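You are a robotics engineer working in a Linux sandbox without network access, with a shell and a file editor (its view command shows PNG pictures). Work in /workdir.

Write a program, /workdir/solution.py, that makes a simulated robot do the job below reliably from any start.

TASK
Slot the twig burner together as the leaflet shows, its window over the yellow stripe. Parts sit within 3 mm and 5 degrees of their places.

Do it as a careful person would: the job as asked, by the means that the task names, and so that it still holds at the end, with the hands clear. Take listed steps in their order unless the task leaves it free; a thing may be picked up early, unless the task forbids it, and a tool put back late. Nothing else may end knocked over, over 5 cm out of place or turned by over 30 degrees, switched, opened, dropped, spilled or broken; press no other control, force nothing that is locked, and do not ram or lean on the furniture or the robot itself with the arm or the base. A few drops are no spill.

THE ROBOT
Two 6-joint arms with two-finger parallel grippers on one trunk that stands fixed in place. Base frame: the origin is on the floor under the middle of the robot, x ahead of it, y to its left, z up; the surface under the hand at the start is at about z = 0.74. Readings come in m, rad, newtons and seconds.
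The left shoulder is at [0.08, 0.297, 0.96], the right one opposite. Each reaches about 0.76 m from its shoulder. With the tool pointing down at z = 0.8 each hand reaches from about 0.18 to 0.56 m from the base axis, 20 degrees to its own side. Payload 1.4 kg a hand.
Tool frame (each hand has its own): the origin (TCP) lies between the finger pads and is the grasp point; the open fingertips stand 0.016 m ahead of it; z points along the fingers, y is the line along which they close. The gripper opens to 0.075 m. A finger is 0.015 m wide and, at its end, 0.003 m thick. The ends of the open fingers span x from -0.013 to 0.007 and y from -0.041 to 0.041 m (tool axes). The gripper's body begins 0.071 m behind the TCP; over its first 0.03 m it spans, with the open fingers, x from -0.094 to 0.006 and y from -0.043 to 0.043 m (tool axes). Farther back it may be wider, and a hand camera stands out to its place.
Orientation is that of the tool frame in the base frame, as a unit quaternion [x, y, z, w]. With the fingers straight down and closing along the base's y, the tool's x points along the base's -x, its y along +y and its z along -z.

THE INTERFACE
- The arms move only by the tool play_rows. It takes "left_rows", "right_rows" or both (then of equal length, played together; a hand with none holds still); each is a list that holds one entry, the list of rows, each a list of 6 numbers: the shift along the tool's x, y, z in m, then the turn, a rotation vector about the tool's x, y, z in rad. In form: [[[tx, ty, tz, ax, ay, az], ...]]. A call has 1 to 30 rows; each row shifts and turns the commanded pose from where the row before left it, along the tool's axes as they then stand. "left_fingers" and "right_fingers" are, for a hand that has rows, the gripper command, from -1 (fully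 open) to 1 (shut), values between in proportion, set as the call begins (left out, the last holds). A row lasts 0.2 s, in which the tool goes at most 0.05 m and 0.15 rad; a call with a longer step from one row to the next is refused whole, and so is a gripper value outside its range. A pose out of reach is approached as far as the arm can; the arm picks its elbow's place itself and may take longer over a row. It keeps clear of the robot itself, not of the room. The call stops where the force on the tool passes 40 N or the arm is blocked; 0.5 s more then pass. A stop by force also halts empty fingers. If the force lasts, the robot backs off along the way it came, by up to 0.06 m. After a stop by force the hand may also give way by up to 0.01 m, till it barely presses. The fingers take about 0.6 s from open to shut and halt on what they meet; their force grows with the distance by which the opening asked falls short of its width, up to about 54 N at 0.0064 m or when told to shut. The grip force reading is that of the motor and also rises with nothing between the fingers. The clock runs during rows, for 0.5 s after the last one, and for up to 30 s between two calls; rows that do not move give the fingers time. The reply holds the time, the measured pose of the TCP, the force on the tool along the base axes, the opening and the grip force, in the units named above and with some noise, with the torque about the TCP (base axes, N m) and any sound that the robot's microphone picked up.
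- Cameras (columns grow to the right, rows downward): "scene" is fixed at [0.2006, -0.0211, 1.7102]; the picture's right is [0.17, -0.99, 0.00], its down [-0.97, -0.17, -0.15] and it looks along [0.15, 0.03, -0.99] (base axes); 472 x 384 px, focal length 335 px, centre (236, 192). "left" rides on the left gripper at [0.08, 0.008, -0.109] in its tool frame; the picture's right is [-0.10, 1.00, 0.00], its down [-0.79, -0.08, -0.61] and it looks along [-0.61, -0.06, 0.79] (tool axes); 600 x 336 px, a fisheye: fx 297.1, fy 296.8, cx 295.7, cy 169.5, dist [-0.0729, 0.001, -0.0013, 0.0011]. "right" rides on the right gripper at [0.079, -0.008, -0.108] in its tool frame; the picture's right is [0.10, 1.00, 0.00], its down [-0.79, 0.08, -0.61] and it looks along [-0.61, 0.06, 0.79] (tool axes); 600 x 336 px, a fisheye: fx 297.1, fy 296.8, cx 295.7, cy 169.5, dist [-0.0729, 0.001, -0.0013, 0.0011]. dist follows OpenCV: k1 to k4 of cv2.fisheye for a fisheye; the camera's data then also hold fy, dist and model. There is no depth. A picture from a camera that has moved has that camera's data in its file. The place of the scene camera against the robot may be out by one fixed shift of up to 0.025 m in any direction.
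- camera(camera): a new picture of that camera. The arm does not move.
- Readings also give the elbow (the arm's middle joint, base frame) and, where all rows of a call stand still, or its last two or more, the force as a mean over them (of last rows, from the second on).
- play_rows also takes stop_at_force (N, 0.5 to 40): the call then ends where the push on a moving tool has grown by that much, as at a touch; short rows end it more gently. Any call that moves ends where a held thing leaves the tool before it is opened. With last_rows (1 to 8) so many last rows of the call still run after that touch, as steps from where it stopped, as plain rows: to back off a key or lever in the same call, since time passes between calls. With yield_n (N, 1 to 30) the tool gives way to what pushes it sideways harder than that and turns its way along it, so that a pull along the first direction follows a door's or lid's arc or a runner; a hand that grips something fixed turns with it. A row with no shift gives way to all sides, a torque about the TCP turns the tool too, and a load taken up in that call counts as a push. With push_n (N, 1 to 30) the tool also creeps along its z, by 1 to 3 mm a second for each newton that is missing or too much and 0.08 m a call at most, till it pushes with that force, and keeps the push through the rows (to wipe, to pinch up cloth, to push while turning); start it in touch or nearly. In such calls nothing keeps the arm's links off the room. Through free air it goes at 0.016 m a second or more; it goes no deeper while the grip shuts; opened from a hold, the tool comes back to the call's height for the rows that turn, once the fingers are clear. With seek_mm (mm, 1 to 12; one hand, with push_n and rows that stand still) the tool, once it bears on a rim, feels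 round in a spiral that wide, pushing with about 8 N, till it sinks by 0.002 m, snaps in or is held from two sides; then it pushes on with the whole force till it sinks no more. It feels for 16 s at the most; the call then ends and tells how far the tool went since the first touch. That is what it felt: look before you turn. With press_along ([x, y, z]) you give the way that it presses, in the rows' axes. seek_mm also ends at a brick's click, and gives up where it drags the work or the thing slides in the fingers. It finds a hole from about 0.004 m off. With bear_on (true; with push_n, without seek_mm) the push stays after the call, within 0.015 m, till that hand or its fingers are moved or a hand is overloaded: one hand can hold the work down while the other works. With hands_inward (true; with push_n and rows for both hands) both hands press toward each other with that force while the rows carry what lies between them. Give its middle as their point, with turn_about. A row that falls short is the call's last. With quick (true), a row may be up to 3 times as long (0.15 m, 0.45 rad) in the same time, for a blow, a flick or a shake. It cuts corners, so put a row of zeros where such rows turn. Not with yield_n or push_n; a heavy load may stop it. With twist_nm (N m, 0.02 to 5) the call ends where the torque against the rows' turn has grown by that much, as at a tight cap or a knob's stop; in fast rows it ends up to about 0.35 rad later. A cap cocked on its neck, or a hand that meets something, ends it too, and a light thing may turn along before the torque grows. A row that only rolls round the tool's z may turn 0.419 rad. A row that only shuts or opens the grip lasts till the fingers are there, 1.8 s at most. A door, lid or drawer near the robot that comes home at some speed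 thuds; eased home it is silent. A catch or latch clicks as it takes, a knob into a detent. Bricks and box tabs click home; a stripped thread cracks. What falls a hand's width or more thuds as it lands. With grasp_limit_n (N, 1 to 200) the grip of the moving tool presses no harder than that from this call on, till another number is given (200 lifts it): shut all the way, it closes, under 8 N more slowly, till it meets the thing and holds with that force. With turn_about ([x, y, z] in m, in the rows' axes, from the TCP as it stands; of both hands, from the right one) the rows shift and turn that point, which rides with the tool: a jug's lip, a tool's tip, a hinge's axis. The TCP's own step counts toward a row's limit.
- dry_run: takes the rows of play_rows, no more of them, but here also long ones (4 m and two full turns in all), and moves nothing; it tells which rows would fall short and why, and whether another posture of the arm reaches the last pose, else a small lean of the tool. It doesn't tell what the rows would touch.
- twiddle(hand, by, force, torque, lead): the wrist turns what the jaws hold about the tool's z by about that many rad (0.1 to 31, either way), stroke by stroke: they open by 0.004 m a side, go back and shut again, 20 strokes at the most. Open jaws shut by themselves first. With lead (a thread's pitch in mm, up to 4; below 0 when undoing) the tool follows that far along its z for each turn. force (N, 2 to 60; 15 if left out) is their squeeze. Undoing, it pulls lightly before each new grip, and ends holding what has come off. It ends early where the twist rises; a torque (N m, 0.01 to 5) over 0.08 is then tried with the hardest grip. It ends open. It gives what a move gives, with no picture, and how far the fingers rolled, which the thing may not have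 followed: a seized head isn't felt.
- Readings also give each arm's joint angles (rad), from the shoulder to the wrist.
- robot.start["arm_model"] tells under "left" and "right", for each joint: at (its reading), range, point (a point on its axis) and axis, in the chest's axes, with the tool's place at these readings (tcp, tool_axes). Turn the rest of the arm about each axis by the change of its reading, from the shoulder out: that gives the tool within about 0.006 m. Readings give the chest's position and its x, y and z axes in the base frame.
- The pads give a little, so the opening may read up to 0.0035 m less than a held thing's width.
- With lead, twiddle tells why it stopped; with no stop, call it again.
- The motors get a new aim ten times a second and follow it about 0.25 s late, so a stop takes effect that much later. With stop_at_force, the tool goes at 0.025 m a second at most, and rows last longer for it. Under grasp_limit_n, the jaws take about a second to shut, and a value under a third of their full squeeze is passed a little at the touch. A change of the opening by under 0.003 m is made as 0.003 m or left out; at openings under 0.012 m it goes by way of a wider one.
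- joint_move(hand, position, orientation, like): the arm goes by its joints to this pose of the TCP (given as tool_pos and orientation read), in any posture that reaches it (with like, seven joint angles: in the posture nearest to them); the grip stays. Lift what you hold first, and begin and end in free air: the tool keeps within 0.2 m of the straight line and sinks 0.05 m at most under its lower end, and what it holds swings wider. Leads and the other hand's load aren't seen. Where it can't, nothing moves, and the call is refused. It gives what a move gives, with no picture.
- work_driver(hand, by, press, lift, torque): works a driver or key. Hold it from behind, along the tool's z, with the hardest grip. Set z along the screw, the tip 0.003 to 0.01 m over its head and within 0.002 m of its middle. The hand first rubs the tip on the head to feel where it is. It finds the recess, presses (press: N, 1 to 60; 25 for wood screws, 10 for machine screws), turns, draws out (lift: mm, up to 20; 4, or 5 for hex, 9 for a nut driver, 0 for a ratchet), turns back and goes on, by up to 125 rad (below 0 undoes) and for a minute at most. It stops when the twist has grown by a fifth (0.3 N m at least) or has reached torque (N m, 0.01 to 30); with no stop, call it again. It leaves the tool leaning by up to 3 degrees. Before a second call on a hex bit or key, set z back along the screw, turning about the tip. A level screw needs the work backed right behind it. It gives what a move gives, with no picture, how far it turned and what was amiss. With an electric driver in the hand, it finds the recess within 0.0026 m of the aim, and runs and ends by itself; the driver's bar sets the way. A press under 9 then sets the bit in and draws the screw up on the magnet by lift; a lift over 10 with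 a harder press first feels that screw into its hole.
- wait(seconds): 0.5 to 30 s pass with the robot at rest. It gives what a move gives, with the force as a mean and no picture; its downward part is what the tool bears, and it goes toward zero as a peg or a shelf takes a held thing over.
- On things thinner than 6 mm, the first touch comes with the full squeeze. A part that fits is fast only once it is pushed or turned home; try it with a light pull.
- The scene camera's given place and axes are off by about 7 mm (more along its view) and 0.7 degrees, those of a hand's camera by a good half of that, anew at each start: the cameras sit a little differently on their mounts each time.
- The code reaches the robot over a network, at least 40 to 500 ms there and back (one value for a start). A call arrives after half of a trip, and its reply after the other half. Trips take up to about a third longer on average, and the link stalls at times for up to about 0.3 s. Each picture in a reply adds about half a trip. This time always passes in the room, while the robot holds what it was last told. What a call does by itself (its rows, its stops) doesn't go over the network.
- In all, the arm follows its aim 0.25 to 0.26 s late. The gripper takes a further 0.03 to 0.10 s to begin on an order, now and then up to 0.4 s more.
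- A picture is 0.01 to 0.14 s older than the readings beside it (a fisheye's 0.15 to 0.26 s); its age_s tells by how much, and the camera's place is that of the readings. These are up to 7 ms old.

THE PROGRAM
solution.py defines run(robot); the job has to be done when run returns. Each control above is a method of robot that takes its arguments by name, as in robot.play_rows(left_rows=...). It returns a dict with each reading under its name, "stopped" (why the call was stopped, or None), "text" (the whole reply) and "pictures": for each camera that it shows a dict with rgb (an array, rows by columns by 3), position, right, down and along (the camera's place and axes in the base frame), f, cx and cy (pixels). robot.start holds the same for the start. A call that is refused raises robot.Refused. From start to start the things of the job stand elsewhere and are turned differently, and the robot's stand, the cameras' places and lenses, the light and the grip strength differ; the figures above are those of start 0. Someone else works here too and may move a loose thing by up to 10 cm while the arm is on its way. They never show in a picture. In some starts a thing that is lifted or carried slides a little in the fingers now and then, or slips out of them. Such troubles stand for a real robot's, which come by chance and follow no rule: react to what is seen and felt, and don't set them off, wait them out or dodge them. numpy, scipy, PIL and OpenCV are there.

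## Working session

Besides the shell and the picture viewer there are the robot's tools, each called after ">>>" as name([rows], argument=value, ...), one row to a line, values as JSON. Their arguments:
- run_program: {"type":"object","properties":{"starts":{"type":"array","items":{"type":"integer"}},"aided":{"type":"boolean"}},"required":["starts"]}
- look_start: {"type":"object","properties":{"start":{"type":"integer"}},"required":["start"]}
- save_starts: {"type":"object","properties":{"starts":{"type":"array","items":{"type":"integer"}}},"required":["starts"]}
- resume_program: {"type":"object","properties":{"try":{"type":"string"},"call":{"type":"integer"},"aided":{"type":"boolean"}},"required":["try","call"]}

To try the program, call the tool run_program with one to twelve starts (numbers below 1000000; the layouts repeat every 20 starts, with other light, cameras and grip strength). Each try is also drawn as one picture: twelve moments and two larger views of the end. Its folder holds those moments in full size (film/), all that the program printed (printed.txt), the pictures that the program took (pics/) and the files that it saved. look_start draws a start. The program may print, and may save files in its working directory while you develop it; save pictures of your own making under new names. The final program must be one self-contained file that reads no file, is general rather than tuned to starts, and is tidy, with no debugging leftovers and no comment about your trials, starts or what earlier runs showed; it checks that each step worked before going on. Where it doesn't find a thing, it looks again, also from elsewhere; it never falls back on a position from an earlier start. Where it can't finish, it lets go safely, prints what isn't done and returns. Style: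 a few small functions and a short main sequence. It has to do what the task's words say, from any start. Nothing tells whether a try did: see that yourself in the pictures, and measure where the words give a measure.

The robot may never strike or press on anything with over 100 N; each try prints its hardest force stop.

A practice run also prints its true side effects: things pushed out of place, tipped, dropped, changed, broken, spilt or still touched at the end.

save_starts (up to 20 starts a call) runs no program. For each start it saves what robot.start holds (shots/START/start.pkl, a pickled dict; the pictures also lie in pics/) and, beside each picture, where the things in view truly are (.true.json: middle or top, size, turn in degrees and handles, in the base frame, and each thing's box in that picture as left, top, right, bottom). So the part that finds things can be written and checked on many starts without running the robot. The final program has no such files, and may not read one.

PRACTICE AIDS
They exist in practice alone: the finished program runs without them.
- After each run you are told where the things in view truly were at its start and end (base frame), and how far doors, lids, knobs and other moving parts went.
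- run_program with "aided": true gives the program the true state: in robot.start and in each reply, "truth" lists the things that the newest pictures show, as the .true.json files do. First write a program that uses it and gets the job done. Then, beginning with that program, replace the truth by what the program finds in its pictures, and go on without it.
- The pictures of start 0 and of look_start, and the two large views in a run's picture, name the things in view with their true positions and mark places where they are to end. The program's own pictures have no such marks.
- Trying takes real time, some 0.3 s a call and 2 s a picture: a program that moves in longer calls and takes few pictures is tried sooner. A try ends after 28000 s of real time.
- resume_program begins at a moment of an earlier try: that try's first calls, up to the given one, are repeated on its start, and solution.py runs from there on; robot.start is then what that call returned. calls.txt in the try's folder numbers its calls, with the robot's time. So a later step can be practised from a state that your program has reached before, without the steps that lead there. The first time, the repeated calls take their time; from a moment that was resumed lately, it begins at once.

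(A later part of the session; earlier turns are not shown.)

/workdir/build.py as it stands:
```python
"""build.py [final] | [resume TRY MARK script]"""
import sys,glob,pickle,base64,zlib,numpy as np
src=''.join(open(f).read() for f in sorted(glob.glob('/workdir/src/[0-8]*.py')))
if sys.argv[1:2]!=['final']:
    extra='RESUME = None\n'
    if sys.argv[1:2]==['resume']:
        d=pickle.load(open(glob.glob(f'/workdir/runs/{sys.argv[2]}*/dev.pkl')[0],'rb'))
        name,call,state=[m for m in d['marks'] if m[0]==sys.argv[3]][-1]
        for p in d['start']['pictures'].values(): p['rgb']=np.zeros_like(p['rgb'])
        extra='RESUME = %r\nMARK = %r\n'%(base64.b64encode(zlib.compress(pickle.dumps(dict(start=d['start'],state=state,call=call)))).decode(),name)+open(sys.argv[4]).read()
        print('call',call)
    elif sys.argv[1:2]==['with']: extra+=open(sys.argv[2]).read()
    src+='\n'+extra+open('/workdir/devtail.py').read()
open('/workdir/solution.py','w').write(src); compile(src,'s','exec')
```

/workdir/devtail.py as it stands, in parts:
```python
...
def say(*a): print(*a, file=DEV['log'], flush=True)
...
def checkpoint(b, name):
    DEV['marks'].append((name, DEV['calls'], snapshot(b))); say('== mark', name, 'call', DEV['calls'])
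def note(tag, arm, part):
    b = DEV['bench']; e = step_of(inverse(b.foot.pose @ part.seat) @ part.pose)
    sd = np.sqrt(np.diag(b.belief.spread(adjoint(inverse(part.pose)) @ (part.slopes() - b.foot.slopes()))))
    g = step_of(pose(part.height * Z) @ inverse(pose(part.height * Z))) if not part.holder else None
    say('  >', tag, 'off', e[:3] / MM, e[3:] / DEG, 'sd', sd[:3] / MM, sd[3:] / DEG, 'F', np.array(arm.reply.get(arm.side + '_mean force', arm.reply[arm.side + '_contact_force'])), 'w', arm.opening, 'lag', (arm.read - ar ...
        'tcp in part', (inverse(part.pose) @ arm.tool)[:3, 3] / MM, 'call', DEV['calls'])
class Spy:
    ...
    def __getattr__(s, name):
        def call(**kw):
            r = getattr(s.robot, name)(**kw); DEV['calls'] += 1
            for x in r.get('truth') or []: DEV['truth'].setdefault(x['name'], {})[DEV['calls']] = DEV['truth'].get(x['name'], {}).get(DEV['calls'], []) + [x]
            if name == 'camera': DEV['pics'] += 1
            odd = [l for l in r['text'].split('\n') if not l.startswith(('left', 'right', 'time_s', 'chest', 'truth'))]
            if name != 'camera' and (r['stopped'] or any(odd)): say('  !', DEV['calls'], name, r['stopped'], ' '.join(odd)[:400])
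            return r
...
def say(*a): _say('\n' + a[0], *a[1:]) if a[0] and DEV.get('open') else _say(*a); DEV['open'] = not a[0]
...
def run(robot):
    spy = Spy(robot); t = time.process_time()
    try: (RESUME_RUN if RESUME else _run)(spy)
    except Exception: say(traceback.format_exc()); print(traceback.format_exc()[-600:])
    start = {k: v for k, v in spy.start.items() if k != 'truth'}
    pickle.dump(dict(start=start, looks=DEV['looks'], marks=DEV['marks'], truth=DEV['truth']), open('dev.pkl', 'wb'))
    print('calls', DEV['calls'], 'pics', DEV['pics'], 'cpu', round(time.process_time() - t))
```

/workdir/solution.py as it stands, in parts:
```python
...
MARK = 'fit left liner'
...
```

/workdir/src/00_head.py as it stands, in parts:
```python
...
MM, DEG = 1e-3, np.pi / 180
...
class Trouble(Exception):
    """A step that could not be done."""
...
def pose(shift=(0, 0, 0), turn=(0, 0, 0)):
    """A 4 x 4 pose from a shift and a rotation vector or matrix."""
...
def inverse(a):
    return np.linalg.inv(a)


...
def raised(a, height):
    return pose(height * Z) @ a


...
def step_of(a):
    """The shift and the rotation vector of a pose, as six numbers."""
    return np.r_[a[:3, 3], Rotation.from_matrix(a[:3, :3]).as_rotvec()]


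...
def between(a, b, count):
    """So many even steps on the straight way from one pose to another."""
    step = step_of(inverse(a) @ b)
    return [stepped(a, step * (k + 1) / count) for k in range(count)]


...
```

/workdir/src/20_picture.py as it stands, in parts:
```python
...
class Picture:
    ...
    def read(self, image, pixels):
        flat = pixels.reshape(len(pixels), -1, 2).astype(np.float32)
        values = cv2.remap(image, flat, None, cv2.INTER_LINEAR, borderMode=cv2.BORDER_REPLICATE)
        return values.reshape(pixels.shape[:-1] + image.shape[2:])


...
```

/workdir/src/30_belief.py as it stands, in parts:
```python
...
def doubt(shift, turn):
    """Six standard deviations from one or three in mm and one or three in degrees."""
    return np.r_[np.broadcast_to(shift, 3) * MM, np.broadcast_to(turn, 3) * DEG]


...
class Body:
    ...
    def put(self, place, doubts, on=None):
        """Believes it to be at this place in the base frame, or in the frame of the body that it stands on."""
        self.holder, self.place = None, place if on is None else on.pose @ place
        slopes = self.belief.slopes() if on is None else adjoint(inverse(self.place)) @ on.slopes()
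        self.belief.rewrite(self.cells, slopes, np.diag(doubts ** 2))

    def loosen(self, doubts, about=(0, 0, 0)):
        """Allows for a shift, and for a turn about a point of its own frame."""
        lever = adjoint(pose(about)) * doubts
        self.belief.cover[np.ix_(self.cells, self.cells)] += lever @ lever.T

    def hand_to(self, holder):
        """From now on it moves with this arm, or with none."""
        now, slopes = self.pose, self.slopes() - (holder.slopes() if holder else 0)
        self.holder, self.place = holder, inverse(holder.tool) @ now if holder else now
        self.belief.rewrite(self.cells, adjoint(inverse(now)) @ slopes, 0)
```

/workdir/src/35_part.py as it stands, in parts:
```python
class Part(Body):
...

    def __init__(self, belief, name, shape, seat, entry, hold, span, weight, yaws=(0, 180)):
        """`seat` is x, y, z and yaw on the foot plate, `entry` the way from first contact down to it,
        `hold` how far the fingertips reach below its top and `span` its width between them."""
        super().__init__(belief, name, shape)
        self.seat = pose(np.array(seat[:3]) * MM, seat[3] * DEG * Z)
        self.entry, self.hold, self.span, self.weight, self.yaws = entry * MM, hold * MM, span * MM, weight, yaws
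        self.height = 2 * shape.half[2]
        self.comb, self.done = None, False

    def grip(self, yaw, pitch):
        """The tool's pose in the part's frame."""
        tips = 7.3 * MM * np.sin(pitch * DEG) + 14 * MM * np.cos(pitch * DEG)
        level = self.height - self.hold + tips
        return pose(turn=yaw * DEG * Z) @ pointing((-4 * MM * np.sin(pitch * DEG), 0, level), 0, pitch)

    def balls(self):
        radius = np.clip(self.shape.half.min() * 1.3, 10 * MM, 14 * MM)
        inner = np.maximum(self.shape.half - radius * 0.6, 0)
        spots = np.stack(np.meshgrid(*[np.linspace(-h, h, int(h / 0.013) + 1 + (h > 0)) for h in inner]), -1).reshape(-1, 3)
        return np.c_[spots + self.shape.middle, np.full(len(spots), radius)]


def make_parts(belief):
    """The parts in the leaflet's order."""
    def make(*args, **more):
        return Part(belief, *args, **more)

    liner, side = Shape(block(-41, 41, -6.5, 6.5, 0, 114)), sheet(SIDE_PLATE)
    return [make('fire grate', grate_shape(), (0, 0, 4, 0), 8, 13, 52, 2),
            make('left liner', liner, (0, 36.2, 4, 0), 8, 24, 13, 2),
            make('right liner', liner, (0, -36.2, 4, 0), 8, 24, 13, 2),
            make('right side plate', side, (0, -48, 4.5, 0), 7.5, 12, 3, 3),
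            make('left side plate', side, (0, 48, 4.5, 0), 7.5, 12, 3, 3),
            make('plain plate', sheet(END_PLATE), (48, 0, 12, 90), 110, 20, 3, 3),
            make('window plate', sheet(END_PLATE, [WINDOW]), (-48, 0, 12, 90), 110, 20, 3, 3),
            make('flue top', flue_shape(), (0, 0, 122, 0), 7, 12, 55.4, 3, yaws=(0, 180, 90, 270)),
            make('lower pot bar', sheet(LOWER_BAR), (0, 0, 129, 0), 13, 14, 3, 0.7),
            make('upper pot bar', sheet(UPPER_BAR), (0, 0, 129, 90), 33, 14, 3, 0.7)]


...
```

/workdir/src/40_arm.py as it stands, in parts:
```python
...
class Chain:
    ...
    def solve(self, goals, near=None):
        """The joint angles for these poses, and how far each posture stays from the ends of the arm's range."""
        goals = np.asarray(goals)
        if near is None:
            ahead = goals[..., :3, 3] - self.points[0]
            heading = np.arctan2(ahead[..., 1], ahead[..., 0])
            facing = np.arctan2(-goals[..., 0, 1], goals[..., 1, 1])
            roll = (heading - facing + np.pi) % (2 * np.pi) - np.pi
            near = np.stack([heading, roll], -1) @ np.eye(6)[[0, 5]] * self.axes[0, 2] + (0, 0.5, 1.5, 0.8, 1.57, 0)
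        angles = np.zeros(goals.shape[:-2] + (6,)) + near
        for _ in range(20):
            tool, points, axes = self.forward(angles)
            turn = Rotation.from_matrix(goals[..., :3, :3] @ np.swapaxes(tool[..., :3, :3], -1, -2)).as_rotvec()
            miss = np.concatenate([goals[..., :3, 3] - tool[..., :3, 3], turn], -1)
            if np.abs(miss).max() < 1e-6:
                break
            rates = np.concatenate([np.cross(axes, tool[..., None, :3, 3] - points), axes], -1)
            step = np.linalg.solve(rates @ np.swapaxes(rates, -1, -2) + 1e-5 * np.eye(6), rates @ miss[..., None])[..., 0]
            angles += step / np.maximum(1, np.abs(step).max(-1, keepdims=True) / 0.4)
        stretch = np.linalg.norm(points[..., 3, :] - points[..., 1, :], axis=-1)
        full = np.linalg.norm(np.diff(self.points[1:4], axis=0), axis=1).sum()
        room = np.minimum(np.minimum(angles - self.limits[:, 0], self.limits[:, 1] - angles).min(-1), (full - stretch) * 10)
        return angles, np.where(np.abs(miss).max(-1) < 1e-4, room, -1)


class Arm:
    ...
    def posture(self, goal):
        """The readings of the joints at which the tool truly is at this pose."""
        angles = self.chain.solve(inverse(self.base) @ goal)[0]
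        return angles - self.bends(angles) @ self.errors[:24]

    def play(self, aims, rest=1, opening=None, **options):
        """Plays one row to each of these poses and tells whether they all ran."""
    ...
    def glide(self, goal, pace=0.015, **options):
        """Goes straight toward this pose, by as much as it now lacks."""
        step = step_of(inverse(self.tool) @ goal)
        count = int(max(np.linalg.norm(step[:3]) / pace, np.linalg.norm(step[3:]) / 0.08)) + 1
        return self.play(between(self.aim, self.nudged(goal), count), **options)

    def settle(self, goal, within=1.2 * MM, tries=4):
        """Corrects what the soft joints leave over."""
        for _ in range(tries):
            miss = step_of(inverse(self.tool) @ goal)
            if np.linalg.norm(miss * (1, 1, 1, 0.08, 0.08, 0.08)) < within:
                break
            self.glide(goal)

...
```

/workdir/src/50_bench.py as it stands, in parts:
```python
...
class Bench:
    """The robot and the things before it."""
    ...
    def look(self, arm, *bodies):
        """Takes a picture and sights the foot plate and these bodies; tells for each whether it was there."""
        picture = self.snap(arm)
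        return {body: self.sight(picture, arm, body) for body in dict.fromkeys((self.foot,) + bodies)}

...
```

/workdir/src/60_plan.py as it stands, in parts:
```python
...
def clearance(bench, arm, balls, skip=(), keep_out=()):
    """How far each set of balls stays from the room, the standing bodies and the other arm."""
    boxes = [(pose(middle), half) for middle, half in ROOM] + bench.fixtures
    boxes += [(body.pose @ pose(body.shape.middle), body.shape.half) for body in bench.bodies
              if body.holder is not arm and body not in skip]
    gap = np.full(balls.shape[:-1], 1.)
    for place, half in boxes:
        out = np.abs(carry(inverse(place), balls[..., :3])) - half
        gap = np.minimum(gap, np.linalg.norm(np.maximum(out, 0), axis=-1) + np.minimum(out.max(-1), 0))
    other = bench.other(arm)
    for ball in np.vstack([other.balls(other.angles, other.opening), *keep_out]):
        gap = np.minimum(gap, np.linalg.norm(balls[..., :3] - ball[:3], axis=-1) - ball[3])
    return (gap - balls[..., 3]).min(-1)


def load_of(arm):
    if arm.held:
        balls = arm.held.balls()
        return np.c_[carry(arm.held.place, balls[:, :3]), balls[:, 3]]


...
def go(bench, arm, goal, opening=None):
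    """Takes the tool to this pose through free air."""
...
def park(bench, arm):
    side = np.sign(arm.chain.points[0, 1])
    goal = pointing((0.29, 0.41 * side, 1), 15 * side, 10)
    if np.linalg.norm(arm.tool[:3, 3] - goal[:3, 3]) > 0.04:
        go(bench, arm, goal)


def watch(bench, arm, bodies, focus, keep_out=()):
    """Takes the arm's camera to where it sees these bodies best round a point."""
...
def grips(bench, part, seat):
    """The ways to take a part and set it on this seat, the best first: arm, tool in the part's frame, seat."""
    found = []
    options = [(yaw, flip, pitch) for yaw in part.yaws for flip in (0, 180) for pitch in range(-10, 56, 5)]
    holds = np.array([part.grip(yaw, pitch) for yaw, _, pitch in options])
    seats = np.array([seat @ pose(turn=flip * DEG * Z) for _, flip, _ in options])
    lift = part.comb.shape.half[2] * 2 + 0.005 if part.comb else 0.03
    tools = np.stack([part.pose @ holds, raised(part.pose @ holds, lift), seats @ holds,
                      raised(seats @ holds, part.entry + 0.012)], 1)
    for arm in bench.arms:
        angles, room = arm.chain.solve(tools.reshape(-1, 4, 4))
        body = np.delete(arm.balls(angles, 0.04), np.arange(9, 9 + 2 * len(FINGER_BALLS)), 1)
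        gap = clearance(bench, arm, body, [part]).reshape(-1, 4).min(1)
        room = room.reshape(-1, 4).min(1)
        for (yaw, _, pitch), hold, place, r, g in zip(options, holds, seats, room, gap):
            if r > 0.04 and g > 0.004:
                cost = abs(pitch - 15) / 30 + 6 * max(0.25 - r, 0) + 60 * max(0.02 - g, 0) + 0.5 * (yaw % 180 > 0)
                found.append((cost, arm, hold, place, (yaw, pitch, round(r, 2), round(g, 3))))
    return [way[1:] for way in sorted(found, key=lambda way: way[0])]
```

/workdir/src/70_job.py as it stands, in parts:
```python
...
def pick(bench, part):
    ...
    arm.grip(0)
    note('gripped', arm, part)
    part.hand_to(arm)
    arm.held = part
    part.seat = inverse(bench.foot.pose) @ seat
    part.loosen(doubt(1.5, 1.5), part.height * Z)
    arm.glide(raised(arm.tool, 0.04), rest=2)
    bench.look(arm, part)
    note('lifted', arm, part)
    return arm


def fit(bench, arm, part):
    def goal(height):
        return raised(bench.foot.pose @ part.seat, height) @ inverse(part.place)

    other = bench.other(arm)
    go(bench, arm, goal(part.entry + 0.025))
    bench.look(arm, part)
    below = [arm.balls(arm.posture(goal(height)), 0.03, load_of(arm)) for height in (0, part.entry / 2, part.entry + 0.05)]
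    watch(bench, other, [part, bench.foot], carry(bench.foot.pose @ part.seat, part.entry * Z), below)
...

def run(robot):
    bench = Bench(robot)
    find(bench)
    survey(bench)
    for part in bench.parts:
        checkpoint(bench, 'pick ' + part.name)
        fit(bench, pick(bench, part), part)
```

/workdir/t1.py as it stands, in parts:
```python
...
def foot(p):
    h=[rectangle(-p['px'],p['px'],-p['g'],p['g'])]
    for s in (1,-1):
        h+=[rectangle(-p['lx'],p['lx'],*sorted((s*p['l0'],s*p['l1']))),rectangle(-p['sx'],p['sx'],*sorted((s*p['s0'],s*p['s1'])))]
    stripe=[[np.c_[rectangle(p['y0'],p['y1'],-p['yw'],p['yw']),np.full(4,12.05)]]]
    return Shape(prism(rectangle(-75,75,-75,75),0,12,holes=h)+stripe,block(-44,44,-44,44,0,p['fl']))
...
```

```bash
cd /workdir && python3 - <<'E'
import re
s=open('src/70_job.py').read()
i=s.index('def fit(bench'); j=s.index('def run(robot)')
s=s[:i]+'''class Fitting:
    """Moves a held part about its place. Offsets are in mm and degrees, and count from where its leading corner
    is level with the rim; x and y point to the two walls that this corner is to find."""

    def __init__(self, bench, part):
        self.bench, self.part, self.arm = bench, part, part.holder
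        outward = part.seat[:3, 1] @ (part.seat[:3, 3] if part.comb else self.arm.chain.points[0] - bench.foot.pose[:3, 3])
        self.signs = np.array([np.sign(inverse(part.place)[0, 0]), np.sign(outward) or 1, 1])
        self.corner = pose(part.corner * self.signs)

    @property
    def rim(self):
        return raised(self.bench.foot.pose @ self.part.seat, self.part.entry) @ self.corner

    @property
    def offset(self):
        return (inverse(self.rim) @ self.part.pose @ self.corner)[:3, 3] * self.signs / MM

    def goal(self, x, y, z, roll=0, pitch=0):
        turn = np.array([-roll * self.signs[1], pitch * self.signs[0], 0]) * DEG
        return self.rim @ pose(self.signs * (x, y, z) * MM, turn) @ inverse(self.part.place @ self.corner)

    def hover(self, *offsets):
        """Comes down to these offsets in free air, and notes how far the aim then lies from the tool."""
        goal = self.goal(*offsets)
        self.arm.glide(raised(goal, 7 * MM))
        self.arm.settle(raised(goal, 5 * MM), 1.5 * MM, 2)
        self.arm.glide(goal, pace=3 * MM)
        self.lag = self.arm.aim @ inverse(self.arm.tool)

    def push(self, *stops, pace=2.5 * MM):
        """Aims at these offsets in turn; the soft joints yield to what the part meets."""
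        aims = [self.arm.aim]
        for stop in stops:
            aim = self.lag @ self.goal(*stop)
            step = step_of(inverse(aims[-1]) @ aim)
            aims += between(aims[-1], aim, int(max(np.linalg.norm(step[:3]) / pace, np.linalg.norm(step[3:]) / 0.02)) + 1)
        self.arm.play(aims[1:])
        say('    ', np.array(stops[-1]), self.offset)
        return self.offset

    def corner_first(self, roll=5, pitch=4, press=5):
        """Sets one corner into the pocket, draws it to the two walls and then rights the part."""
        self.hover(-4, -3, 3, roll, pitch)
        self.push((-4, -3, -press, roll, pitch))
        for y in (1, 5, 9, 13):
            _, across, height = self.push((-4, y, -press - y / 5, roll, pitch), pace=1.5 * MM)
            if across > 3:
                return
            if height < -3:
                break
        self.push((-4, 7, -8, roll, pitch), (10, 7, -8, roll, pitch), (10, 5, -9, 0, pitch), (10, 3, -10, 0, -1), (2, 0, -22))
        self.push((0, 0, -12))

    def straight(self):
        depth = self.part.entry / MM
        self.hover(0, 0, 3)
        for z in np.arange(-5, -depth - 14, -8):
            if self.push((0, 0, z))[2] > z + 12:
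                break


def fit(bench, arm, part):
    other, fitting = bench.other(arm), Fitting(bench, part)
    go(bench, arm, fitting.goal(0, 0, 25))
    bench.look(arm, part)
    tools = [fitting.goal(0, 0, z) for z in (-part.entry / MM, -part.entry / MM / 2, 50)] + [fitting.goal(0, 0, 0, 6, 5)]
    below = [arm.balls(arm.posture(tool), 0.03, load_of(arm)) for tool in tools]
    watch(bench, other, [part, bench.foot], fitting.rim[:3, 3], below)
    done = [body for body in bench.parts if body.done]
    bench.look(other, part, *done)
    checkpoint(bench, 'fit ' + part.name)
    for attempt in range(8):
        fitting.corner_first() if part.corner.any() else fitting.straight()
        part.loosen(doubt(0.7, 1), part.height * Z)
        if fitting.offset[2] > 3 - part.entry / MM:
            arm.glide(raised(arm.tool, (12 - fitting.offset[2]) * MM), pace=8 * MM)
        bench.look(arm, part)
        bench.look(other, part)
        note('tried', arm, part)
        if fitting.offset[2] < 2 - part.entry / MM:
            break
    else:
        raise Trouble(f'the {part.name} does not go in')
    checkpoint(bench, 'release ' + part.name)
    arm.grip(min(part.span + 0.012, 0.075))
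    arm.held = None
    part.hand_to(None)
    part.loosen(doubt((1, 1, 2), (4, 1, 1)))
    arm.glide(raised(arm.tool, 0.045))
    bench.look(other, part)
    bench.look(arm, part)
    note('left', arm, part)
    part.done = True
    park(bench, other)


'''+s[j:]
s=s.replace("    note('lifted', arm, part)\n","    note('lifted', arm, part)\n")
open('src/70_job.py','w').write(s)
s=open('src/35_part.py').read()
s=s.replace("span, weight, yaws=(0, 180)):","span, weight, corner=(0, 0), yaws=(0, 180)):")
s=s.replace("        self.height = 2","        self.corner = np.r_[corner, 0] * MM\n        self.height = 2")
s=s.replace("8, 13, 52, 2)","8, 13, 52, 2, (41, 26))").replace("8, 24, 13, 2)","8, 24, 13, 2, (41, 6.5))").replace("7.5, 12, 3, 3)","7.5, 10, 3, 3, (24, 1.5))")
open('src/35_part.py','w').write(s)
E
python3 build.py
```

```text
(no output)
```

>>> run_program(starts=[4], aided=true)

```text
start 4: the program ran to its end; ended at 116 s after 64 calls; force stops 0; side effects: camp liner0 is still touched; picture: runs/013_start4/film.png
truly, at the start (base frame, m): side plate middle [0.446, 0.246, 0.808], turned 0.0 degrees; side plate middle [0.446, 0.21, 0.808], turned 0.0 degrees; plain plate middle [0.446, 0.174, 0.801], turned 0.0 degrees; window plate middle [0.446, 0.138, 0.801], turned 0.0 degrees; fire grate middle [0.416, -0.316, 0.752], turned -107.0 degrees; firebrick liner middle [0.424, -0.113, 0.803], turned -70.0 degrees; firebrick liner middle [0.442, -0.162, 0.803], turned -70.0 degrees; flue top middle [0.267, -0.144, 0.75], turned 152.0 degrees; lower pot bar middle [0.298, 0.229, 0.762], turned 2.0 degrees; upper pot bar middle [0.299, 0.189, 0.762], turned 2.0 degrees; liner comb middle [0.433, -0.137, 0.752], turned -70.0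 degrees; burner foot plate middle [0.375, 0.025, 0.746], turned -90.0 degrees; leaflet middle [0.646, -0.034, 0.873], turned -96.0 degrees; bar comb middle [0.299, 0.209, 0.749], turned -88.0 degrees; plate comb middle [0.446, 0.192, 0.756], turned -90.0 degrees; blanket middle [0.419, -0.477, 0.763], its own corners [[0.283, -0.474, 0.741], [0.389, -0.522, 0.741], [0.487, -0.43, 0.745], [0.446, -0.562, 0.741]], 21% lying open
truly, at the end (base frame, m): side plate middle [0.446, 0.246, 0.808], turned 0.0 degrees; side plate middle [0.446, 0.21, 0.808], turned 0.0 degrees; plain plate middle [0.446, 0.174, 0.801], turned 0.0 degrees; window plate middle [0.446, 0.138, 0.801], turned 0.0 degrees; fire grate middle [0.375, 0.025, 0.756], turned -90.0 degrees; firebrick liner middle [0.37, 0.057, 0.829], turned -90.0 degrees; firebrick liner middle [0.442, -0.162, 0.803], turned -70.0 degrees; flue top middle [0.267, -0.144, 0.75], turned 152.0 degrees; lower pot bar middle [0.298, 0.229, 0.762], turned 2.0 degrees; upper pot bar middle [0.299, 0.189, 0.762], turned 2.0 degrees; burner foot plate middle [0.375, 0.025, 0.746], turned -90.0 degrees; bar comb middle [0.299, 0.209, 0.749], turned -88.0 degrees; plate comb middle [0.446, 0.192, 0.756], turned -90.0 degrees; liner comb middle [0.433, -0.137, 0.752], turned -70.0 degrees; leaflet middle [0.646, -0.034, 0.873], turned -96.0 degrees
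fire grate right (0, 15, np.float64(0.84), np.float64(0.05))
left liner right (0, 15, np.float64(0.45), np.float64(0.043))
lse _run)(spy)
         ~~~~~~~~~~~~~~~~~~~~~~~~~~~~~~~~^^^^^
  File "solution.py", line 999, in run
    fit(bench, pick(bench, part), part)
    ~~~^^^^^^^^^^^^^^^^^^^^^^^^^^^^^^^^
  File "solution.py", line 964, in fit
    watch(bench, other, [part, bench.foot], fitting.rim[:3, 3], below)
    ~~~~~^^^^^^^^^^^^^^^^^^^^^^^^^^^^^^^^^^^^^^^^^^^^^^^^^^^^^^^^^^^^^
  File "solution.py", line 826, in watch
    return go(bench, arm, tool, 0.075)
  File "solution.py", line 801, in go
    raise Trouble(f'the {arm.side} arm was stopped on its way')
<run_path>.Trouble: the left arm was stopped on its way

calls 64 pics 20 cpu 7
```

```bash
cd /workdir && cat > lg <<'E'
#!/bin/bash
grep -v '^look' runs/$1*/log.txt | grep . | sed 's/  */ /g; s/\[ /\[/g; s/ sd \[[^]]*\] \[[^]]*\]//' | cut -c1-${2:-200}
E
chmod +x lg; ./lg 013
```

```text
| fingers ok n106 q0.77 d7.6/0.2 | fingers ok n112 q0.75 d7.9/0.3 
== mark pick fire grate call 13
 > gripped off [40.3 -343. -4.3] [0. -0. -17.4] F [-0.4 -0.2 1.1] w 0.0515 lag [0.8 -0.7 0.8] tcp in part [-1.3 -0.3 25.9] call 25
 > lifted off [28.7 -340.1 26.9] [-0.2 1.2 -17.8] F [-0.6 -0.1 -2.7] w 0.0515 lag [-5.6 0.1 -7.3] tcp in part [-1.1 -0.1 26. ] call 27
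== mark fit fire grate call 31
 [-4 -3 -5 5 4] [-4.3 -2.5 -5.2]
 [-4. 1. -5.2 5. 4. ] [-5.4 -1.7 -5. ]
 [2 0 -22] [-0.6 -0.5 -8.8]
 [0 0 -12] [-0.3 -0. -8.6]
 > tried off [0.2 1.1 0. ] [-0.2 -0.1 0.1] F [-1.7 -1.4 -1.3] w 0.0515 lag [-6.3 -4. -2.8] tcp in part [-1.1 -0.1 26. ] call 41
== mark release fire grate call 41
 > left off [5.7 1.4 0.1] [0.5 -0.2 0. ] F [-2.1 -2. -0.5] w 0.0636 lag [-0.1 -0.5 -5.2] tcp in part [-2.3 3.6 67.7] call 45
== mark pick left liner call 46
 > gripped off [49.4 -173.8 1.4] [0.3 0.1 20.6] F [0.5 0.1 1.2] w 0.0126 lag [1.1 -0.6 1.6] tcp in part [-1.3 0.1 103.3] call 59
 > lifted off [44.2 -175. 28.5] [-0.4 0.5 20.6] F [0.3 -0.1 -3. ] w 0.0126 lag [-2.8 -1.8 -9.6] tcp in part [-2.5 -0.4 104.7] call 61
Traceback (most recent call last):
 File "solution.py", line 1080, in run
 try: (RESUME_RUN if RESUME else _run)(spy)
 ~~~~~~~~~~~~~~~~~~~~~~~~~~~~~~~~^^^^^
 File "solution.py", line 999, in run
 fit(bench, pick(bench, part), part)
 ~~~^^^^^^^^^^^^^^^^^^^^^^^^^^^^^^^^
 File "solution.py", line 964, in fit
 watch(bench, other, [part, bench.foot], fitting.rim[:3, 3], below)
 ~~~~~^^^^^^^^^^^^^^^^^^^^^^^^^^^^^^^^^^^^^^^^^^^^^^^^^^^^^^^^^^^^^
 File "solution.py", line 826, in watch
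 return go(bench, arm, tool, 0.075)
 File "solution.py", line 801, in go
 raise Trouble(f'the {arm.side} arm was stopped on its way')
<run_path>.Trouble: the left arm was stopped on its way
```

```bash
cd /workdir && python3 - <<'E'
s=open('devtail.py').read()
s=s.replace("if not l.startswith(('left', 'right', 'time_s', 'chest', 'truth'))]","if not l.startswith(('left_', 'right_', 'time_s', 'chest', 'truth'))]")
s=s.replace("print(traceback.format_exc()[-600:])","print(traceback.format_exc().split('\\n')[-2])").replace("say(traceback.format_exc());","say('\\n'.join(l for l in traceback.format_exc().split('\\n') if 'File' in l or 'Error' in l or 'Trouble:' in l));")
open('devtail.py','w').write(s)
E
cat > res.py <<'E'
def RESUME_RUN(robot):
    b = Bench(robot); what, name = MARK.split(' ', 1)
    parts = b.parts[[p.name for p in b.parts].index(name):]
    if what == 'fit': p = parts.pop(0); fit(b, p.holder, p)
    for part in parts:
        checkpoint(b, 'pick ' + part.name)
        fit(b, pick(b, part), part)
E
python3 build.py resume 013 'pick left liner' res.py; tail -5 runs/013*/calls.txt
```

```text
call 46
60 109.0 s play_rows
61 109.3 s camera
62 112.3 s play_rows
63 112.6 s camera
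64 115.7 s play_rows
```

>>> resume_program(try="013_start4", call=46)

```text
start 4: the program ran to its end; ended at 110 s after 15 calls; force stops 0; side effects: camp liner0 is still touched; picture: runs/014_start4/film.png
truly, at the start (base frame, m): side plate middle [0.446, 0.246, 0.808], turned 0.0 degrees; side plate middle [0.446, 0.21, 0.808], turned 0.0 degrees; plain plate middle [0.446, 0.174, 0.801], turned 0.0 degrees; window plate middle [0.446, 0.138, 0.801], turned 0.0 degrees; fire grate middle [0.416, -0.316, 0.752], turned -107.0 degrees; firebrick liner middle [0.424, -0.113, 0.803], turned -70.0 degrees; firebrick liner middle [0.442, -0.162, 0.803], turned -70.0 degrees; flue top middle [0.267, -0.144, 0.75], turned 152.0 degrees; lower pot bar middle [0.298, 0.229, 0.762], turned 2.0 degrees; upper pot bar middle [0.299, 0.189, 0.762], turned 2.0 degrees; liner comb middle [0.433, -0.137, 0.752], turned -70.0 degrees; burner foot plate middle [0.375, 0.025, 0.746], turned -90.0 degrees; leaflet middle [0.646, -0.034, 0.873], turned -96.0 degrees; bar comb middle [0.299, 0.209, 0.749], turned -88.0 degrees; plate comb middle [0.446, 0.192, 0.756], turned -90.0 degrees; blanket middle [0.419, -0.477, 0.763], its own corners [[0.283, -0.474, 0.741], [0.389, -0.522, 0.741], [0.487, -0.43, 0.745], [0.446, -0.562, 0.741]], 21% lying open
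truly, at the end (base frame, m): side plate middle [0.446, 0.246, 0.808], turned 0.0 degrees; side plate middle [0.446, 0.21, 0.808], turned 0.0 degrees; plain plate middle [0.446, 0.174, 0.801], turned 0.0 degrees; window plate middle [0.446, 0.138, 0.801], turned 0.0 degrees; fire grate middle [0.375, 0.025, 0.756], turned -90.0 degrees; firebrick liner middle [0.369, 0.058, 0.83], turned -90.0 degrees; firebrick liner middle [0.442, -0.162, 0.803], turned -70.0 degrees; flue top middle [0.267, -0.144, 0.75], turned 152.0 degrees; lower pot bar middle [0.298, 0.229, 0.762], turned 2.0 degrees; upper pot bar middle [0.299, 0.189, 0.762], turned 2.0 degrees; burner foot plate middle [0.375, 0.025, 0.746], turned -90.0 degrees; bar comb middle [0.299, 0.209, 0.749], turned -88.0 degrees; plate comb middle [0.446, 0.192, 0.756], turned -90.0 degrees; liner comb middle [0.433, -0.137, 0.752], turned -70.0 degrees; leaflet middle [0.646, -0.034, 0.873], turned -96.0 degrees
left liner right (0, 15, np.float64(0.45), np.float64(0.043))
<run_path>.Trouble: the left arm was stopped on its way
calls 61 pics 5 cpu 1
```

```bash
cd /workdir && ./lg 014 500
```

```text
== mark pick left liner call 46
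 ! 47 play_rows None right joints allow a turn about the tool's z of: [0.698, -3.491]
 ! 49 play_rows None right joints allow a turn about the tool's z of: [2.094, -2.094]
 ! 51 play_rows None right joints allow a turn about the tool's z of: [2.094, -2.094]
 ! 52 play_rows None right joints allow a turn about the tool's z of: [2.094, -2.094]
 ! 53 play_rows None right joints allow a turn about the tool's z of: [2.094, -2.094]
 ! 54 play_rows None right joints allow a turn about the tool's z of: [1.92, -2.094]
 ! 56 play_rows None right joints allow a turn about the tool's z of: [1.92, -2.094]
 > gripped off [49.4 -174. 1.5] [0.2 0. 20.6] F [0.8 0.2 0.5] w 0.0126 lag [1.9 -0.1 1. ] tcp in part [-0.4 0.2 104.7] call 56
 ! 57 play_rows None right joints allow a turn about the tool's z of: [1.92, -2.094]
 > lifted off [42.9 -176.4 29.1] [-0.5 0.7 20.4] F [0.3 0.1 -3.3] w 0.0126 lag [-3.1 -3.2 -9.8] tcp in part [-1.9 -0.3 106.1] call 58
 ! 59 play_rows None right joints allow a turn about the tool's z of: [1.222, -2.967]
 ! 61 play_rows None left hand out of reach, approached as far as the arm can: row 8 (row 8: the arm would meet the robot's body; short by 0.031 m and 0.122 rad) left joints allow a turn about the tool's z of: [2.094, 0.0]
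 File "solution.py", line 1088, in run
 File "solution.py", line 1009, in RESUME_RUN
 File "solution.py", line 964, in fit
 File "solution.py", line 826, in watch
 File "solution.py", line 801, in go
<run_path>.Trouble: the left arm was stopped on its way
```

```bash
cd /workdir && ls runs/014*/film; cat > exp4.py <<'E'
def RESUME_RUN(robot):
    b = Bench(robot); part = b.parts[1]
    try: fit(b, pick(b, part), part)
    except Trouble: pass
    L, R = b.arms
    np.set_printoptions(precision=3)
    print(L.angles, L.chain.limits, L.tool, R.angles, R.tool[:3, 3], sep='\n')
    print(clearance(b, L, L.balls(L.angles, .075)))
    r = robot.dry_run(left_rows=[[[0, 0, .02, 0, 0, 0]] * 3 + [[0, 0, 0, 0, 0, -.3]]]); print({k: v for k, v in r.items() if k != 'pictures'})
    r = robot.dry_run(left_rows=[[[0, 0, -.02, 0, 0, 0]] * 3]); print({k: v for k, v in r.items() if k != 'pictures'})
E
python3 build.py resume 013 'pick left liner' exp4.py
python3 - <<'E'
s=open('/workdir/devtail.py').read()
s=s.replace("""odd = [l for l in r['text'].split('\\n') if not l.startswith(('left_', 'right_', 'time_s', 'chest', 'truth'))]""","""odd = [l for l in r['text'].split('\\n') if not l.startswith(('left_', 'right_', 'time_s', 'chest', 'truth')) and 'joints allow' not in l]""")
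open('/workdir/devtail.py','w').write(s)
E
python3 build.py resume 013 'pick left liner' exp4.py
```

```text
00_0s.png
01_12s.png
02_18s.png
03_34s.png
04_40s.png
05_54s.png
06_59s.png
07_74s.png
08_81s.png
09_95s.png
10_102s.png
11_110s.png
call 46
call 46
```

>>> resume_program(try="013_start4", call=46)

```text
start 4: the program ran to its end; ended at 114 s after 20 calls; force stops 0; side effects: camp liner0 is still touched; picture: runs/015_start4/film.png
truly, at the start (base frame, m): side plate middle [0.446, 0.246, 0.808], turned 0.0 degrees; side plate middle [0.446, 0.21, 0.808], turned 0.0 degrees; plain plate middle [0.446, 0.174, 0.801], turned 0.0 degrees; window plate middle [0.446, 0.138, 0.801], turned 0.0 degrees; fire grate middle [0.416, -0.316, 0.752], turned -107.0 degrees; firebrick liner middle [0.424, -0.113, 0.803], turned -70.0 degrees; firebrick liner middle [0.442, -0.162, 0.803], turned -70.0 degrees; flue top middle [0.267, -0.144, 0.75], turned 152.0 degrees; lower pot bar middle [0.298, 0.229, 0.762], turned 2.0 degrees; upper pot bar middle [0.299, 0.189, 0.762], turned 2.0 degrees; liner comb middle [0.433, -0.137, 0.752], turned -70.0 degrees; burner foot plate middle [0.375, 0.025, 0.746], turned -90.0 degrees; leaflet middle [0.646, -0.034, 0.873], turned -96.0 degrees; bar comb middle [0.299, 0.209, 0.749], turned -88.0 degrees; plate comb middle [0.446, 0.192, 0.756], turned -90.0 degrees; blanket middle [0.419, -0.477, 0.763], its own corners [[0.283, -0.474, 0.741], [0.389, -0.522, 0.741], [0.487, -0.43, 0.745], [0.446, -0.562, 0.741]], 21% lying open
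truly, at the end (base frame, m): side plate middle [0.446, 0.246, 0.808], turned 0.0 degrees; side plate middle [0.446, 0.21, 0.808], turned 0.0 degrees; plain plate middle [0.446, 0.174, 0.801], turned 0.0 degrees; window plate middle [0.446, 0.138, 0.801], turned 0.0 degrees; fire grate middle [0.375, 0.025, 0.756], turned -90.0 degrees; firebrick liner middle [0.37, 0.058, 0.827], turned -90.0 degrees; firebrick liner middle [0.442, -0.162, 0.803], turned -70.0 degrees; flue top middle [0.267, -0.144, 0.75], turned 152.0 degrees; lower pot bar middle [0.298, 0.229, 0.762], turned 2.0 degrees; upper pot bar middle [0.299, 0.189, 0.762], turned 2.0 degrees; burner foot plate middle [0.375, 0.025, 0.746], turned -90.0 degrees; bar comb middle [0.299, 0.209, 0.749], turned -88.0 degrees; plate comb middle [0.446, 0.192, 0.756], turned -90.0 degrees; liner comb middle [0.433, -0.137, 0.752], turned -70.0 degrees; leaflet middle [0.646, -0.034, 0.873], turned -96.0 degrees
left liner right (0, 15, np.float64(0.45), np.float64(0.043))
[ 0.398 -0.487  2.557  0.57   1.463 -0.071]
[[-2.583  3.019]
 [-1.536  2.059]
 [ 0.035  3.054]
 [-1.536  1.536]
 [ 0.035  3.107]
 [-2.059  2.059]]
[[-0.726  0.537  0.429  0.257]
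 [ 0.461  0.844 -0.275  0.206]
 [-0.51  -0.002 -0.86   0.899]
 [ 0.     0.     0.     1.   ]]
[0.879 0.836 1.018 1.102 1.77  0.783]
[0.369 0.06  0.876]
0.051032892836214885
{'stopped': None, 'text': 'every row is in reach', 'every row is in reach': ''}
{'stopped': None, 'text': "left hand would fall short: row 1, 2, 3 (row 1: the arm would meet the robot's body; short by 0.02 m and 0.0 rad; no clear posture reaches the last pose from here; it does with the tool turned by [-0.209, 0.105, -0.122] rad about the base axes)", 'left hand would fall short': "row 1, 2, 3 (row 1: the arm would meet the robot's body; short by 0.02 m and 0.0 rad; no clear posture reaches the last pose from here; it does with the tool turned by [-0.209, 0.105, -0.122] rad about the base axes)"}
calls 66 pics 5 cpu 1
```

View /workdir/runs/014_start4/film.png

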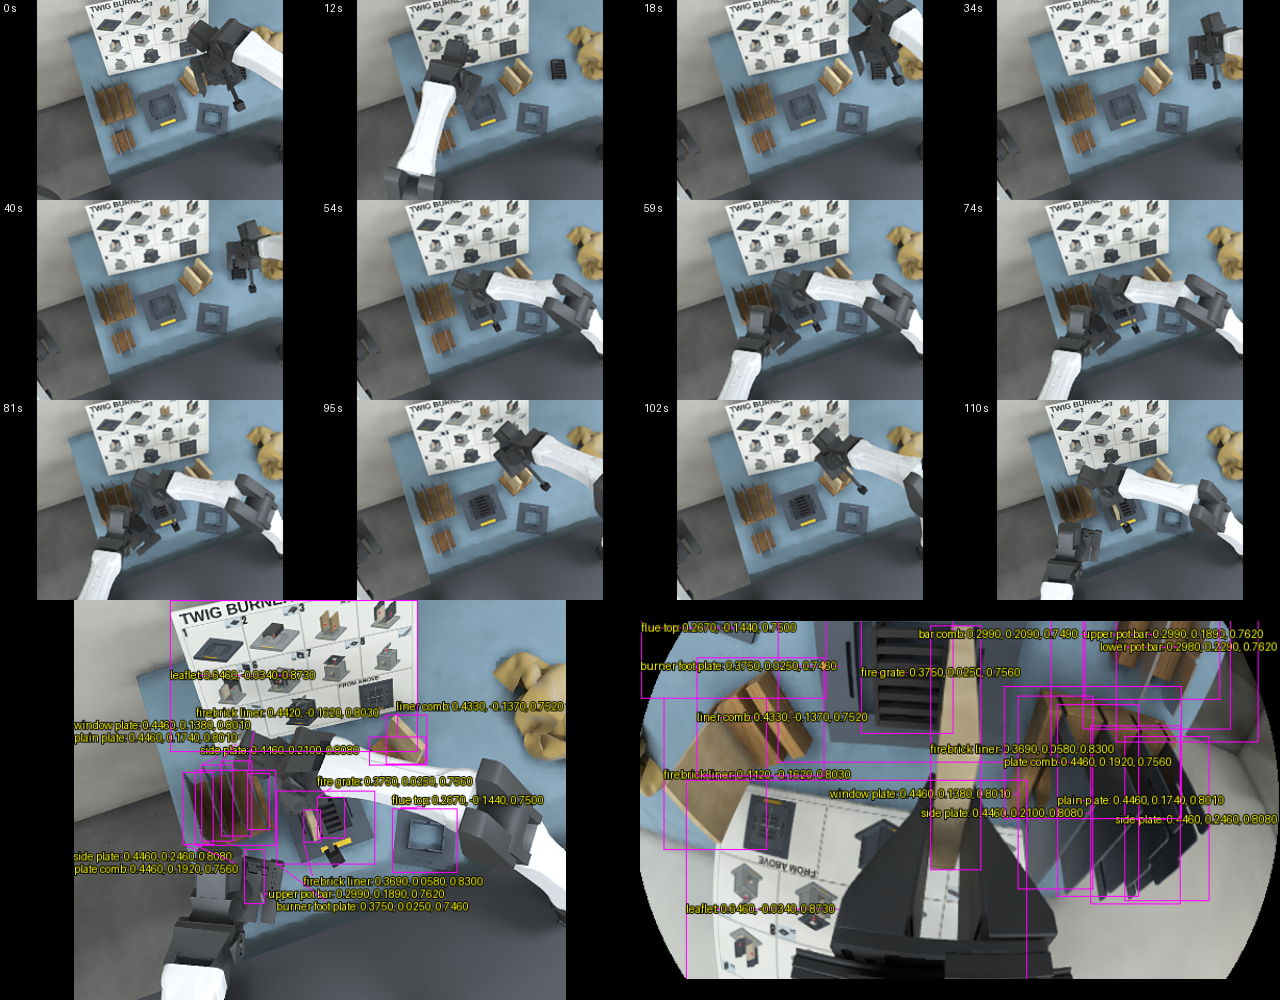

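```bash
cd /workdir && python3 - <<'E'
s=open('src/40_arm.py').read()
s=s.replace("""        room = np.minimum(np.minimum(angles - self.limits[:, 0], self.limits[:, 1] - angles).min(-1), (full - stretch) * 10)
""","""        hand = np.einsum('...ab,nb->...na', tool[..., :3, :], [(0.085, 0, -0.115, 1), (-0.08, 0, -0.08, 1), (0, 0, 0, 1)])
        upper = np.linspace(points[..., 1, :] - 0.04 * Z, points[..., 2, :], 6)
        folded = np.linalg.norm(upper[..., None, :] - hand, axis=-1).min((0, -1))
        room = np.minimum(angles - self.limits[:, 0], self.limits[:, 1] - angles).min(-1)
        room = np.minimum(room, 10 * np.minimum(full - stretch, folded - 0.09))
""")
open('src/40_arm.py','w').write(s)
s=open('src/70_job.py').read()
s=s.replace("""    part.hand_to(None)
    part.loosen(doubt((1, 1, 2), (4, 1, 1)))
""","""    part.put(part.seat, doubt(0.5, (3 if part.span < 0.01 else 0.5, 0.4, 0.4)), bench.foot)
""")
open('src/70_job.py','w').write(s)
E
python3 build.py
```

```text
(no output)
```

>>> run_program(starts=[4], aided=true)

```text
start 4: the program ran to its end; ended at 226 s after 137 calls; force stops 0; side effects: none; picture: runs/016_start4/film.png
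truly, at the start (base frame, m): side plate middle [0.446, 0.246, 0.808], turned 0.0 degrees; side plate middle [0.446, 0.21, 0.808], turned 0.0 degrees; plain plate middle [0.446, 0.174, 0.801], turned 0.0 degrees; window plate middle [0.446, 0.138, 0.801], turned 0.0 degrees; fire grate middle [0.416, -0.316, 0.752], turned -107.0 degrees; firebrick liner middle [0.424, -0.113, 0.803], turned -70.0 degrees; firebrick liner middle [0.442, -0.162, 0.803], turned -70.0 degrees; flue top middle [0.267, -0.144, 0.75], turned 152.0 degrees; lower pot bar middle [0.298, 0.229, 0.762], turned 2.0 degrees; upper pot bar middle [0.299, 0.189, 0.762], turned 2.0 degrees; liner comb middle [0.433, -0.137, 0.752], turned -70.0 degrees; burner foot plate middle [0.375, 0.025, 0.746], turned -90.0 degrees; leaflet middle [0.646, -0.034, 0.873], turned -96.0 degrees; bar comb middle [0.299, 0.209, 0.749], turned -88.0 degrees; plate comb middle [0.446, 0.192, 0.756], turned -90.0 degrees; blanket middle [0.419, -0.477, 0.763], its own corners [[0.283, -0.474, 0.741], [0.389, -0.522, 0.741], [0.487, -0.43, 0.745], [0.446, -0.562, 0.741]], 21% lying open
truly, at the end (base frame, m): side plate middle [0.446, 0.246, 0.808], turned 0.0 degrees; side plate middle [0.446, 0.21, 0.808], turned 0.0 degrees; plain plate middle [0.446, 0.174, 0.801], turned 0.0 degrees; window plate middle [0.446, 0.138, 0.801], turned 0.0 degrees; fire grate middle [0.375, 0.025, 0.756], turned -90.0 degrees; firebrick liner middle [0.375, 0.062, 0.801], turned -90.0 degrees; firebrick liner middle [0.375, -0.011, 0.801], turned -90.0 degrees; flue top middle [0.267, -0.144, 0.75], turned 152.0 degrees; lower pot bar middle [0.298, 0.229, 0.762], turned 2.0 degrees; upper pot bar middle [0.299, 0.189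, 0.762], turned 2.0 degrees; burner foot plate middle [0.375, 0.025, 0.746], turned -90.0 degrees; liner comb middle [0.433, -0.137, 0.752], turned -70.0 degrees; plate comb middle [0.446, 0.192, 0.756], turned -90.0 degrees; bar comb middle [0.299, 0.209, 0.749], turned -88.0 degrees; leaflet middle [0.646, -0.034, 0.873], turned -96.0 degrees
fire grate right (0, 15, np.float64(0.84), np.float64(0.05))
left liner right (0, 15, np.float64(0.46), np.float64(0.043))
right liner right (0, 15, np.float64(0.66), np.float64(0.052))
<run_path>.Trouble: no grip for the right side plate
calls 137 pics 39 cpu 8
```

```bash
cd /workdir && ./lg 016 170
```

```text
| fingers ok n106 q0.77 d7.6/0.2 | fingers ok n112 q0.75 d7.9/0.3 
== mark pick fire grate call 13
 > gripped off [40.8 -340.2 -4. ] [-0. -0. -17.4] F [0.6 -0.2 1. ] w 0.0515 lag [-0.3 0.3 1.3] tcp in part [-1.4 -0. 26.9] call 22
 > lifted off [29.7 -339.7 26.1] [-0.3 1.1 -17.9] F [0.6 -0.2 -3. ] w 0.0515 lag [-5.4 -0.9 -7.7] tcp in part [-1.1 -0.1 27.2] call 24
== mark fit fire grate call 28
 [-4 -3 -5 5 4] [-6.5 -4.5 -1.3]
 [-4. 1. -5.2 5. 4. ] [-6.8 -0.3 -3.9]
 [2 0 -22] [-0.6 0.3 -9. ]
 [0 0 -12] [-0.7 0.2 -8.5]
 > tried off [-0.4 0.3 -0.1] [0.2 0.1 -0. ] F [-2.4 -0.8 -1.8] w 0.0515 lag [-9.5 -4.6 -5.3] tcp in part [-1. -0.1 27.1] call 38
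== mark release fire grate call 38
 > left off [-0.5 0.2 -0.2] [0. 0.2 -0.1] F [0.1 -0.1 -0.3] w 0.0636 lag [-2. -0.3 -4.7] tcp in part [4.2 3.7 72.3] call 42
== mark pick left liner call 43
 > gripped off [49.5 -173.8 1.5] [0.1 -0. 20.5] F [0.6 0.1 0.5] w 0.0126 lag [0.1 -0.4 -1.7] tcp in part [-1.8 -0.4 106.7] call 60
 > lifted off [44.1 -176.1 31.1] [-0.1 0.2 20.5] F [0. -0.3 -3. ] w 0.0126 lag [-3.4 -3.4 -10.8] tcp in part [-2.5 -0.4 108.2] call 62
== mark fit left liner call 66
 [-4 -3 -5 5 4] [-7.9 -2.8 9.1]
 [-4. 1. -5.2 5. 4. ] [-9.5 -2.3 8.6]
 [-4. 5. -6. 5. 4.] [-14.4 5.1 -6.2]
 > tried off [11.5 3.8 6.2] [-5.4 -3.5 0.5] F [-1.2 -2. 4.2] w 0.0126 lag [-3.6 -7.9 17.9] tcp in part [-1.7 -0.4 107.6] call 75
 [-4 -3 -5 5 4] [-3.4 -0.4 1.3]
 [-4. 1. -5.2 5. 4. ] [-4.7 2.4 1.8]
 [-4. 5. -6. 5. 4.] [-5.9 5. 1.9]
 > tried off [-0.8 5.2 22.4] [-4.5 -1.1 -0.2] F [-3.3 -4.3 -3.4] w 0.0126 lag [-2. -2.8 -8.1] tcp in part [-1.8 -0.3 106.4] call 85
 [-4 -3 -5 5 4] [-5. -2.1 -0.5]
 [-4. 1. -5.2 5. 4. ] [-5.2 -1.2 -2.2]
 [-4. 5. -6. 5. 4.] [-4.7 -0.3 -3.3]
 [2 0 -22] [-1. -0.3 -9.8]
 [0 0 -12] [-0.9 -0.5 -7.2]
 > tried off [0.9 0.2 1.3] [-0.4 -0.2 -0. ] F [-0.7 -1. -2.4] w 0.0126 lag [-2.9 -3. -5. ] tcp in part [-1.9 -0.3 106.3] call 95
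== mark release left liner call 95
 > left off [0.2 0.2 -0.3] [-0.1 0.2 -0.1] F [0.1 1.1 -0.6] w 0.0246 lag [-0.8 -2. -4.8] tcp in part [-1.7 0.9 152.9] call 99
== mark pick right liner call 100
 > gripped off [68. -150.2 1.5] [-0. -0. 20.4] F [1.5 0.3 -0.1] w 0.0126 lag [0.3 -1.1 -2. ] tcp in part [-1.1 -0.1 105.5] call 113
 > lifted off [60.3 -151.9 32.4] [-0.3 0.9 20.4] F [0.2 -0.2 -3. ] w 0.0126 lag [-3.8 -2.8 -10.3] tcp in part [-1.5 -0.3 105.9] call 115
== mark fit right liner call 119
 [-4 -3 -5 5 4] [-6.4 -3.5 -1.3]
 [-4. 1. -5.2 5. 4. ] [-6.3 -3.5 -1.8]
 [-4. 5. -6. 5. 4.] [-6.7 -1.9 -2.4]
 [-4. 9. -6.8 5. 4. ] [-7.2 -1.9 -2.3]
 [-4. 13. -7.6 5. 4. ] [-7.1 -0.4 -2.7]
 [2 0 -22] [-1.1 -0.1 -9.2]
 [0 0 -12] [-1.2 0.1 -8.5]
 > tried off [0.9 0.1 -0.1] [-0. -0.8 -0.3] F [-1.9 -2.3 -1.8] w 0.0126 lag [-6. -4.5 -4.5] tcp in part [-1.1 0. 105.3] call 132
== mark release right liner call 132
 > left off [0. 0.1 -0.3] [-0.1 0. -0.2] F [1.1 0.7 -1. ] w 0.0246 lag [-0.4 0.3 -6.1] tcp in part [2.2 4. 148.7] call 136
== mark pick right side plate call 137
 File "solution.py", line 1083, in run
 File "solution.py", line 1002, in run
 File "solution.py", line 872, in pick
<run_path>.Trouble: no grip for the right side plate
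```

```bash
cd /workdir && python3 - <<'E'
s=open('src/60_plan.py').read()
s=s.replace("""    for ball in np.vstack([other.balls(other.angles, other.opening), *keep_out]):
""","""    for ball in [] if other in skip else np.vstack([other.balls(other.angles, other.opening), *keep_out]):
""")
s=s.replace("clearance(bench, arm, body, [part])","clearance(bench, arm, body, [part, bench.other(arm)])")
open('src/60_plan.py','w').write(s)
s=open('src/70_job.py').read()
s=s.replace("""        self.hover(-4, -3, 3, roll, pitch)
        self.push((-4, -3, -press, roll, pitch))
""","""        self.arm.glide(self.goal(-3, 2, 11, roll, pitch), pace=8 * MM)
        self.hover(-3, -2.5, 3, roll, pitch)
        if self.push((-3, -2.5, -press, roll, pitch))[2] > 3:
            return
""").replace("(-4, y,","(-3, y,").replace("(-4, 7, -8","(-3, 7, -8")
open('src/70_job.py','w').write(s)
E
python3 build.py resume 016 'pick right side plate' res.py
```

```text
call 137
```

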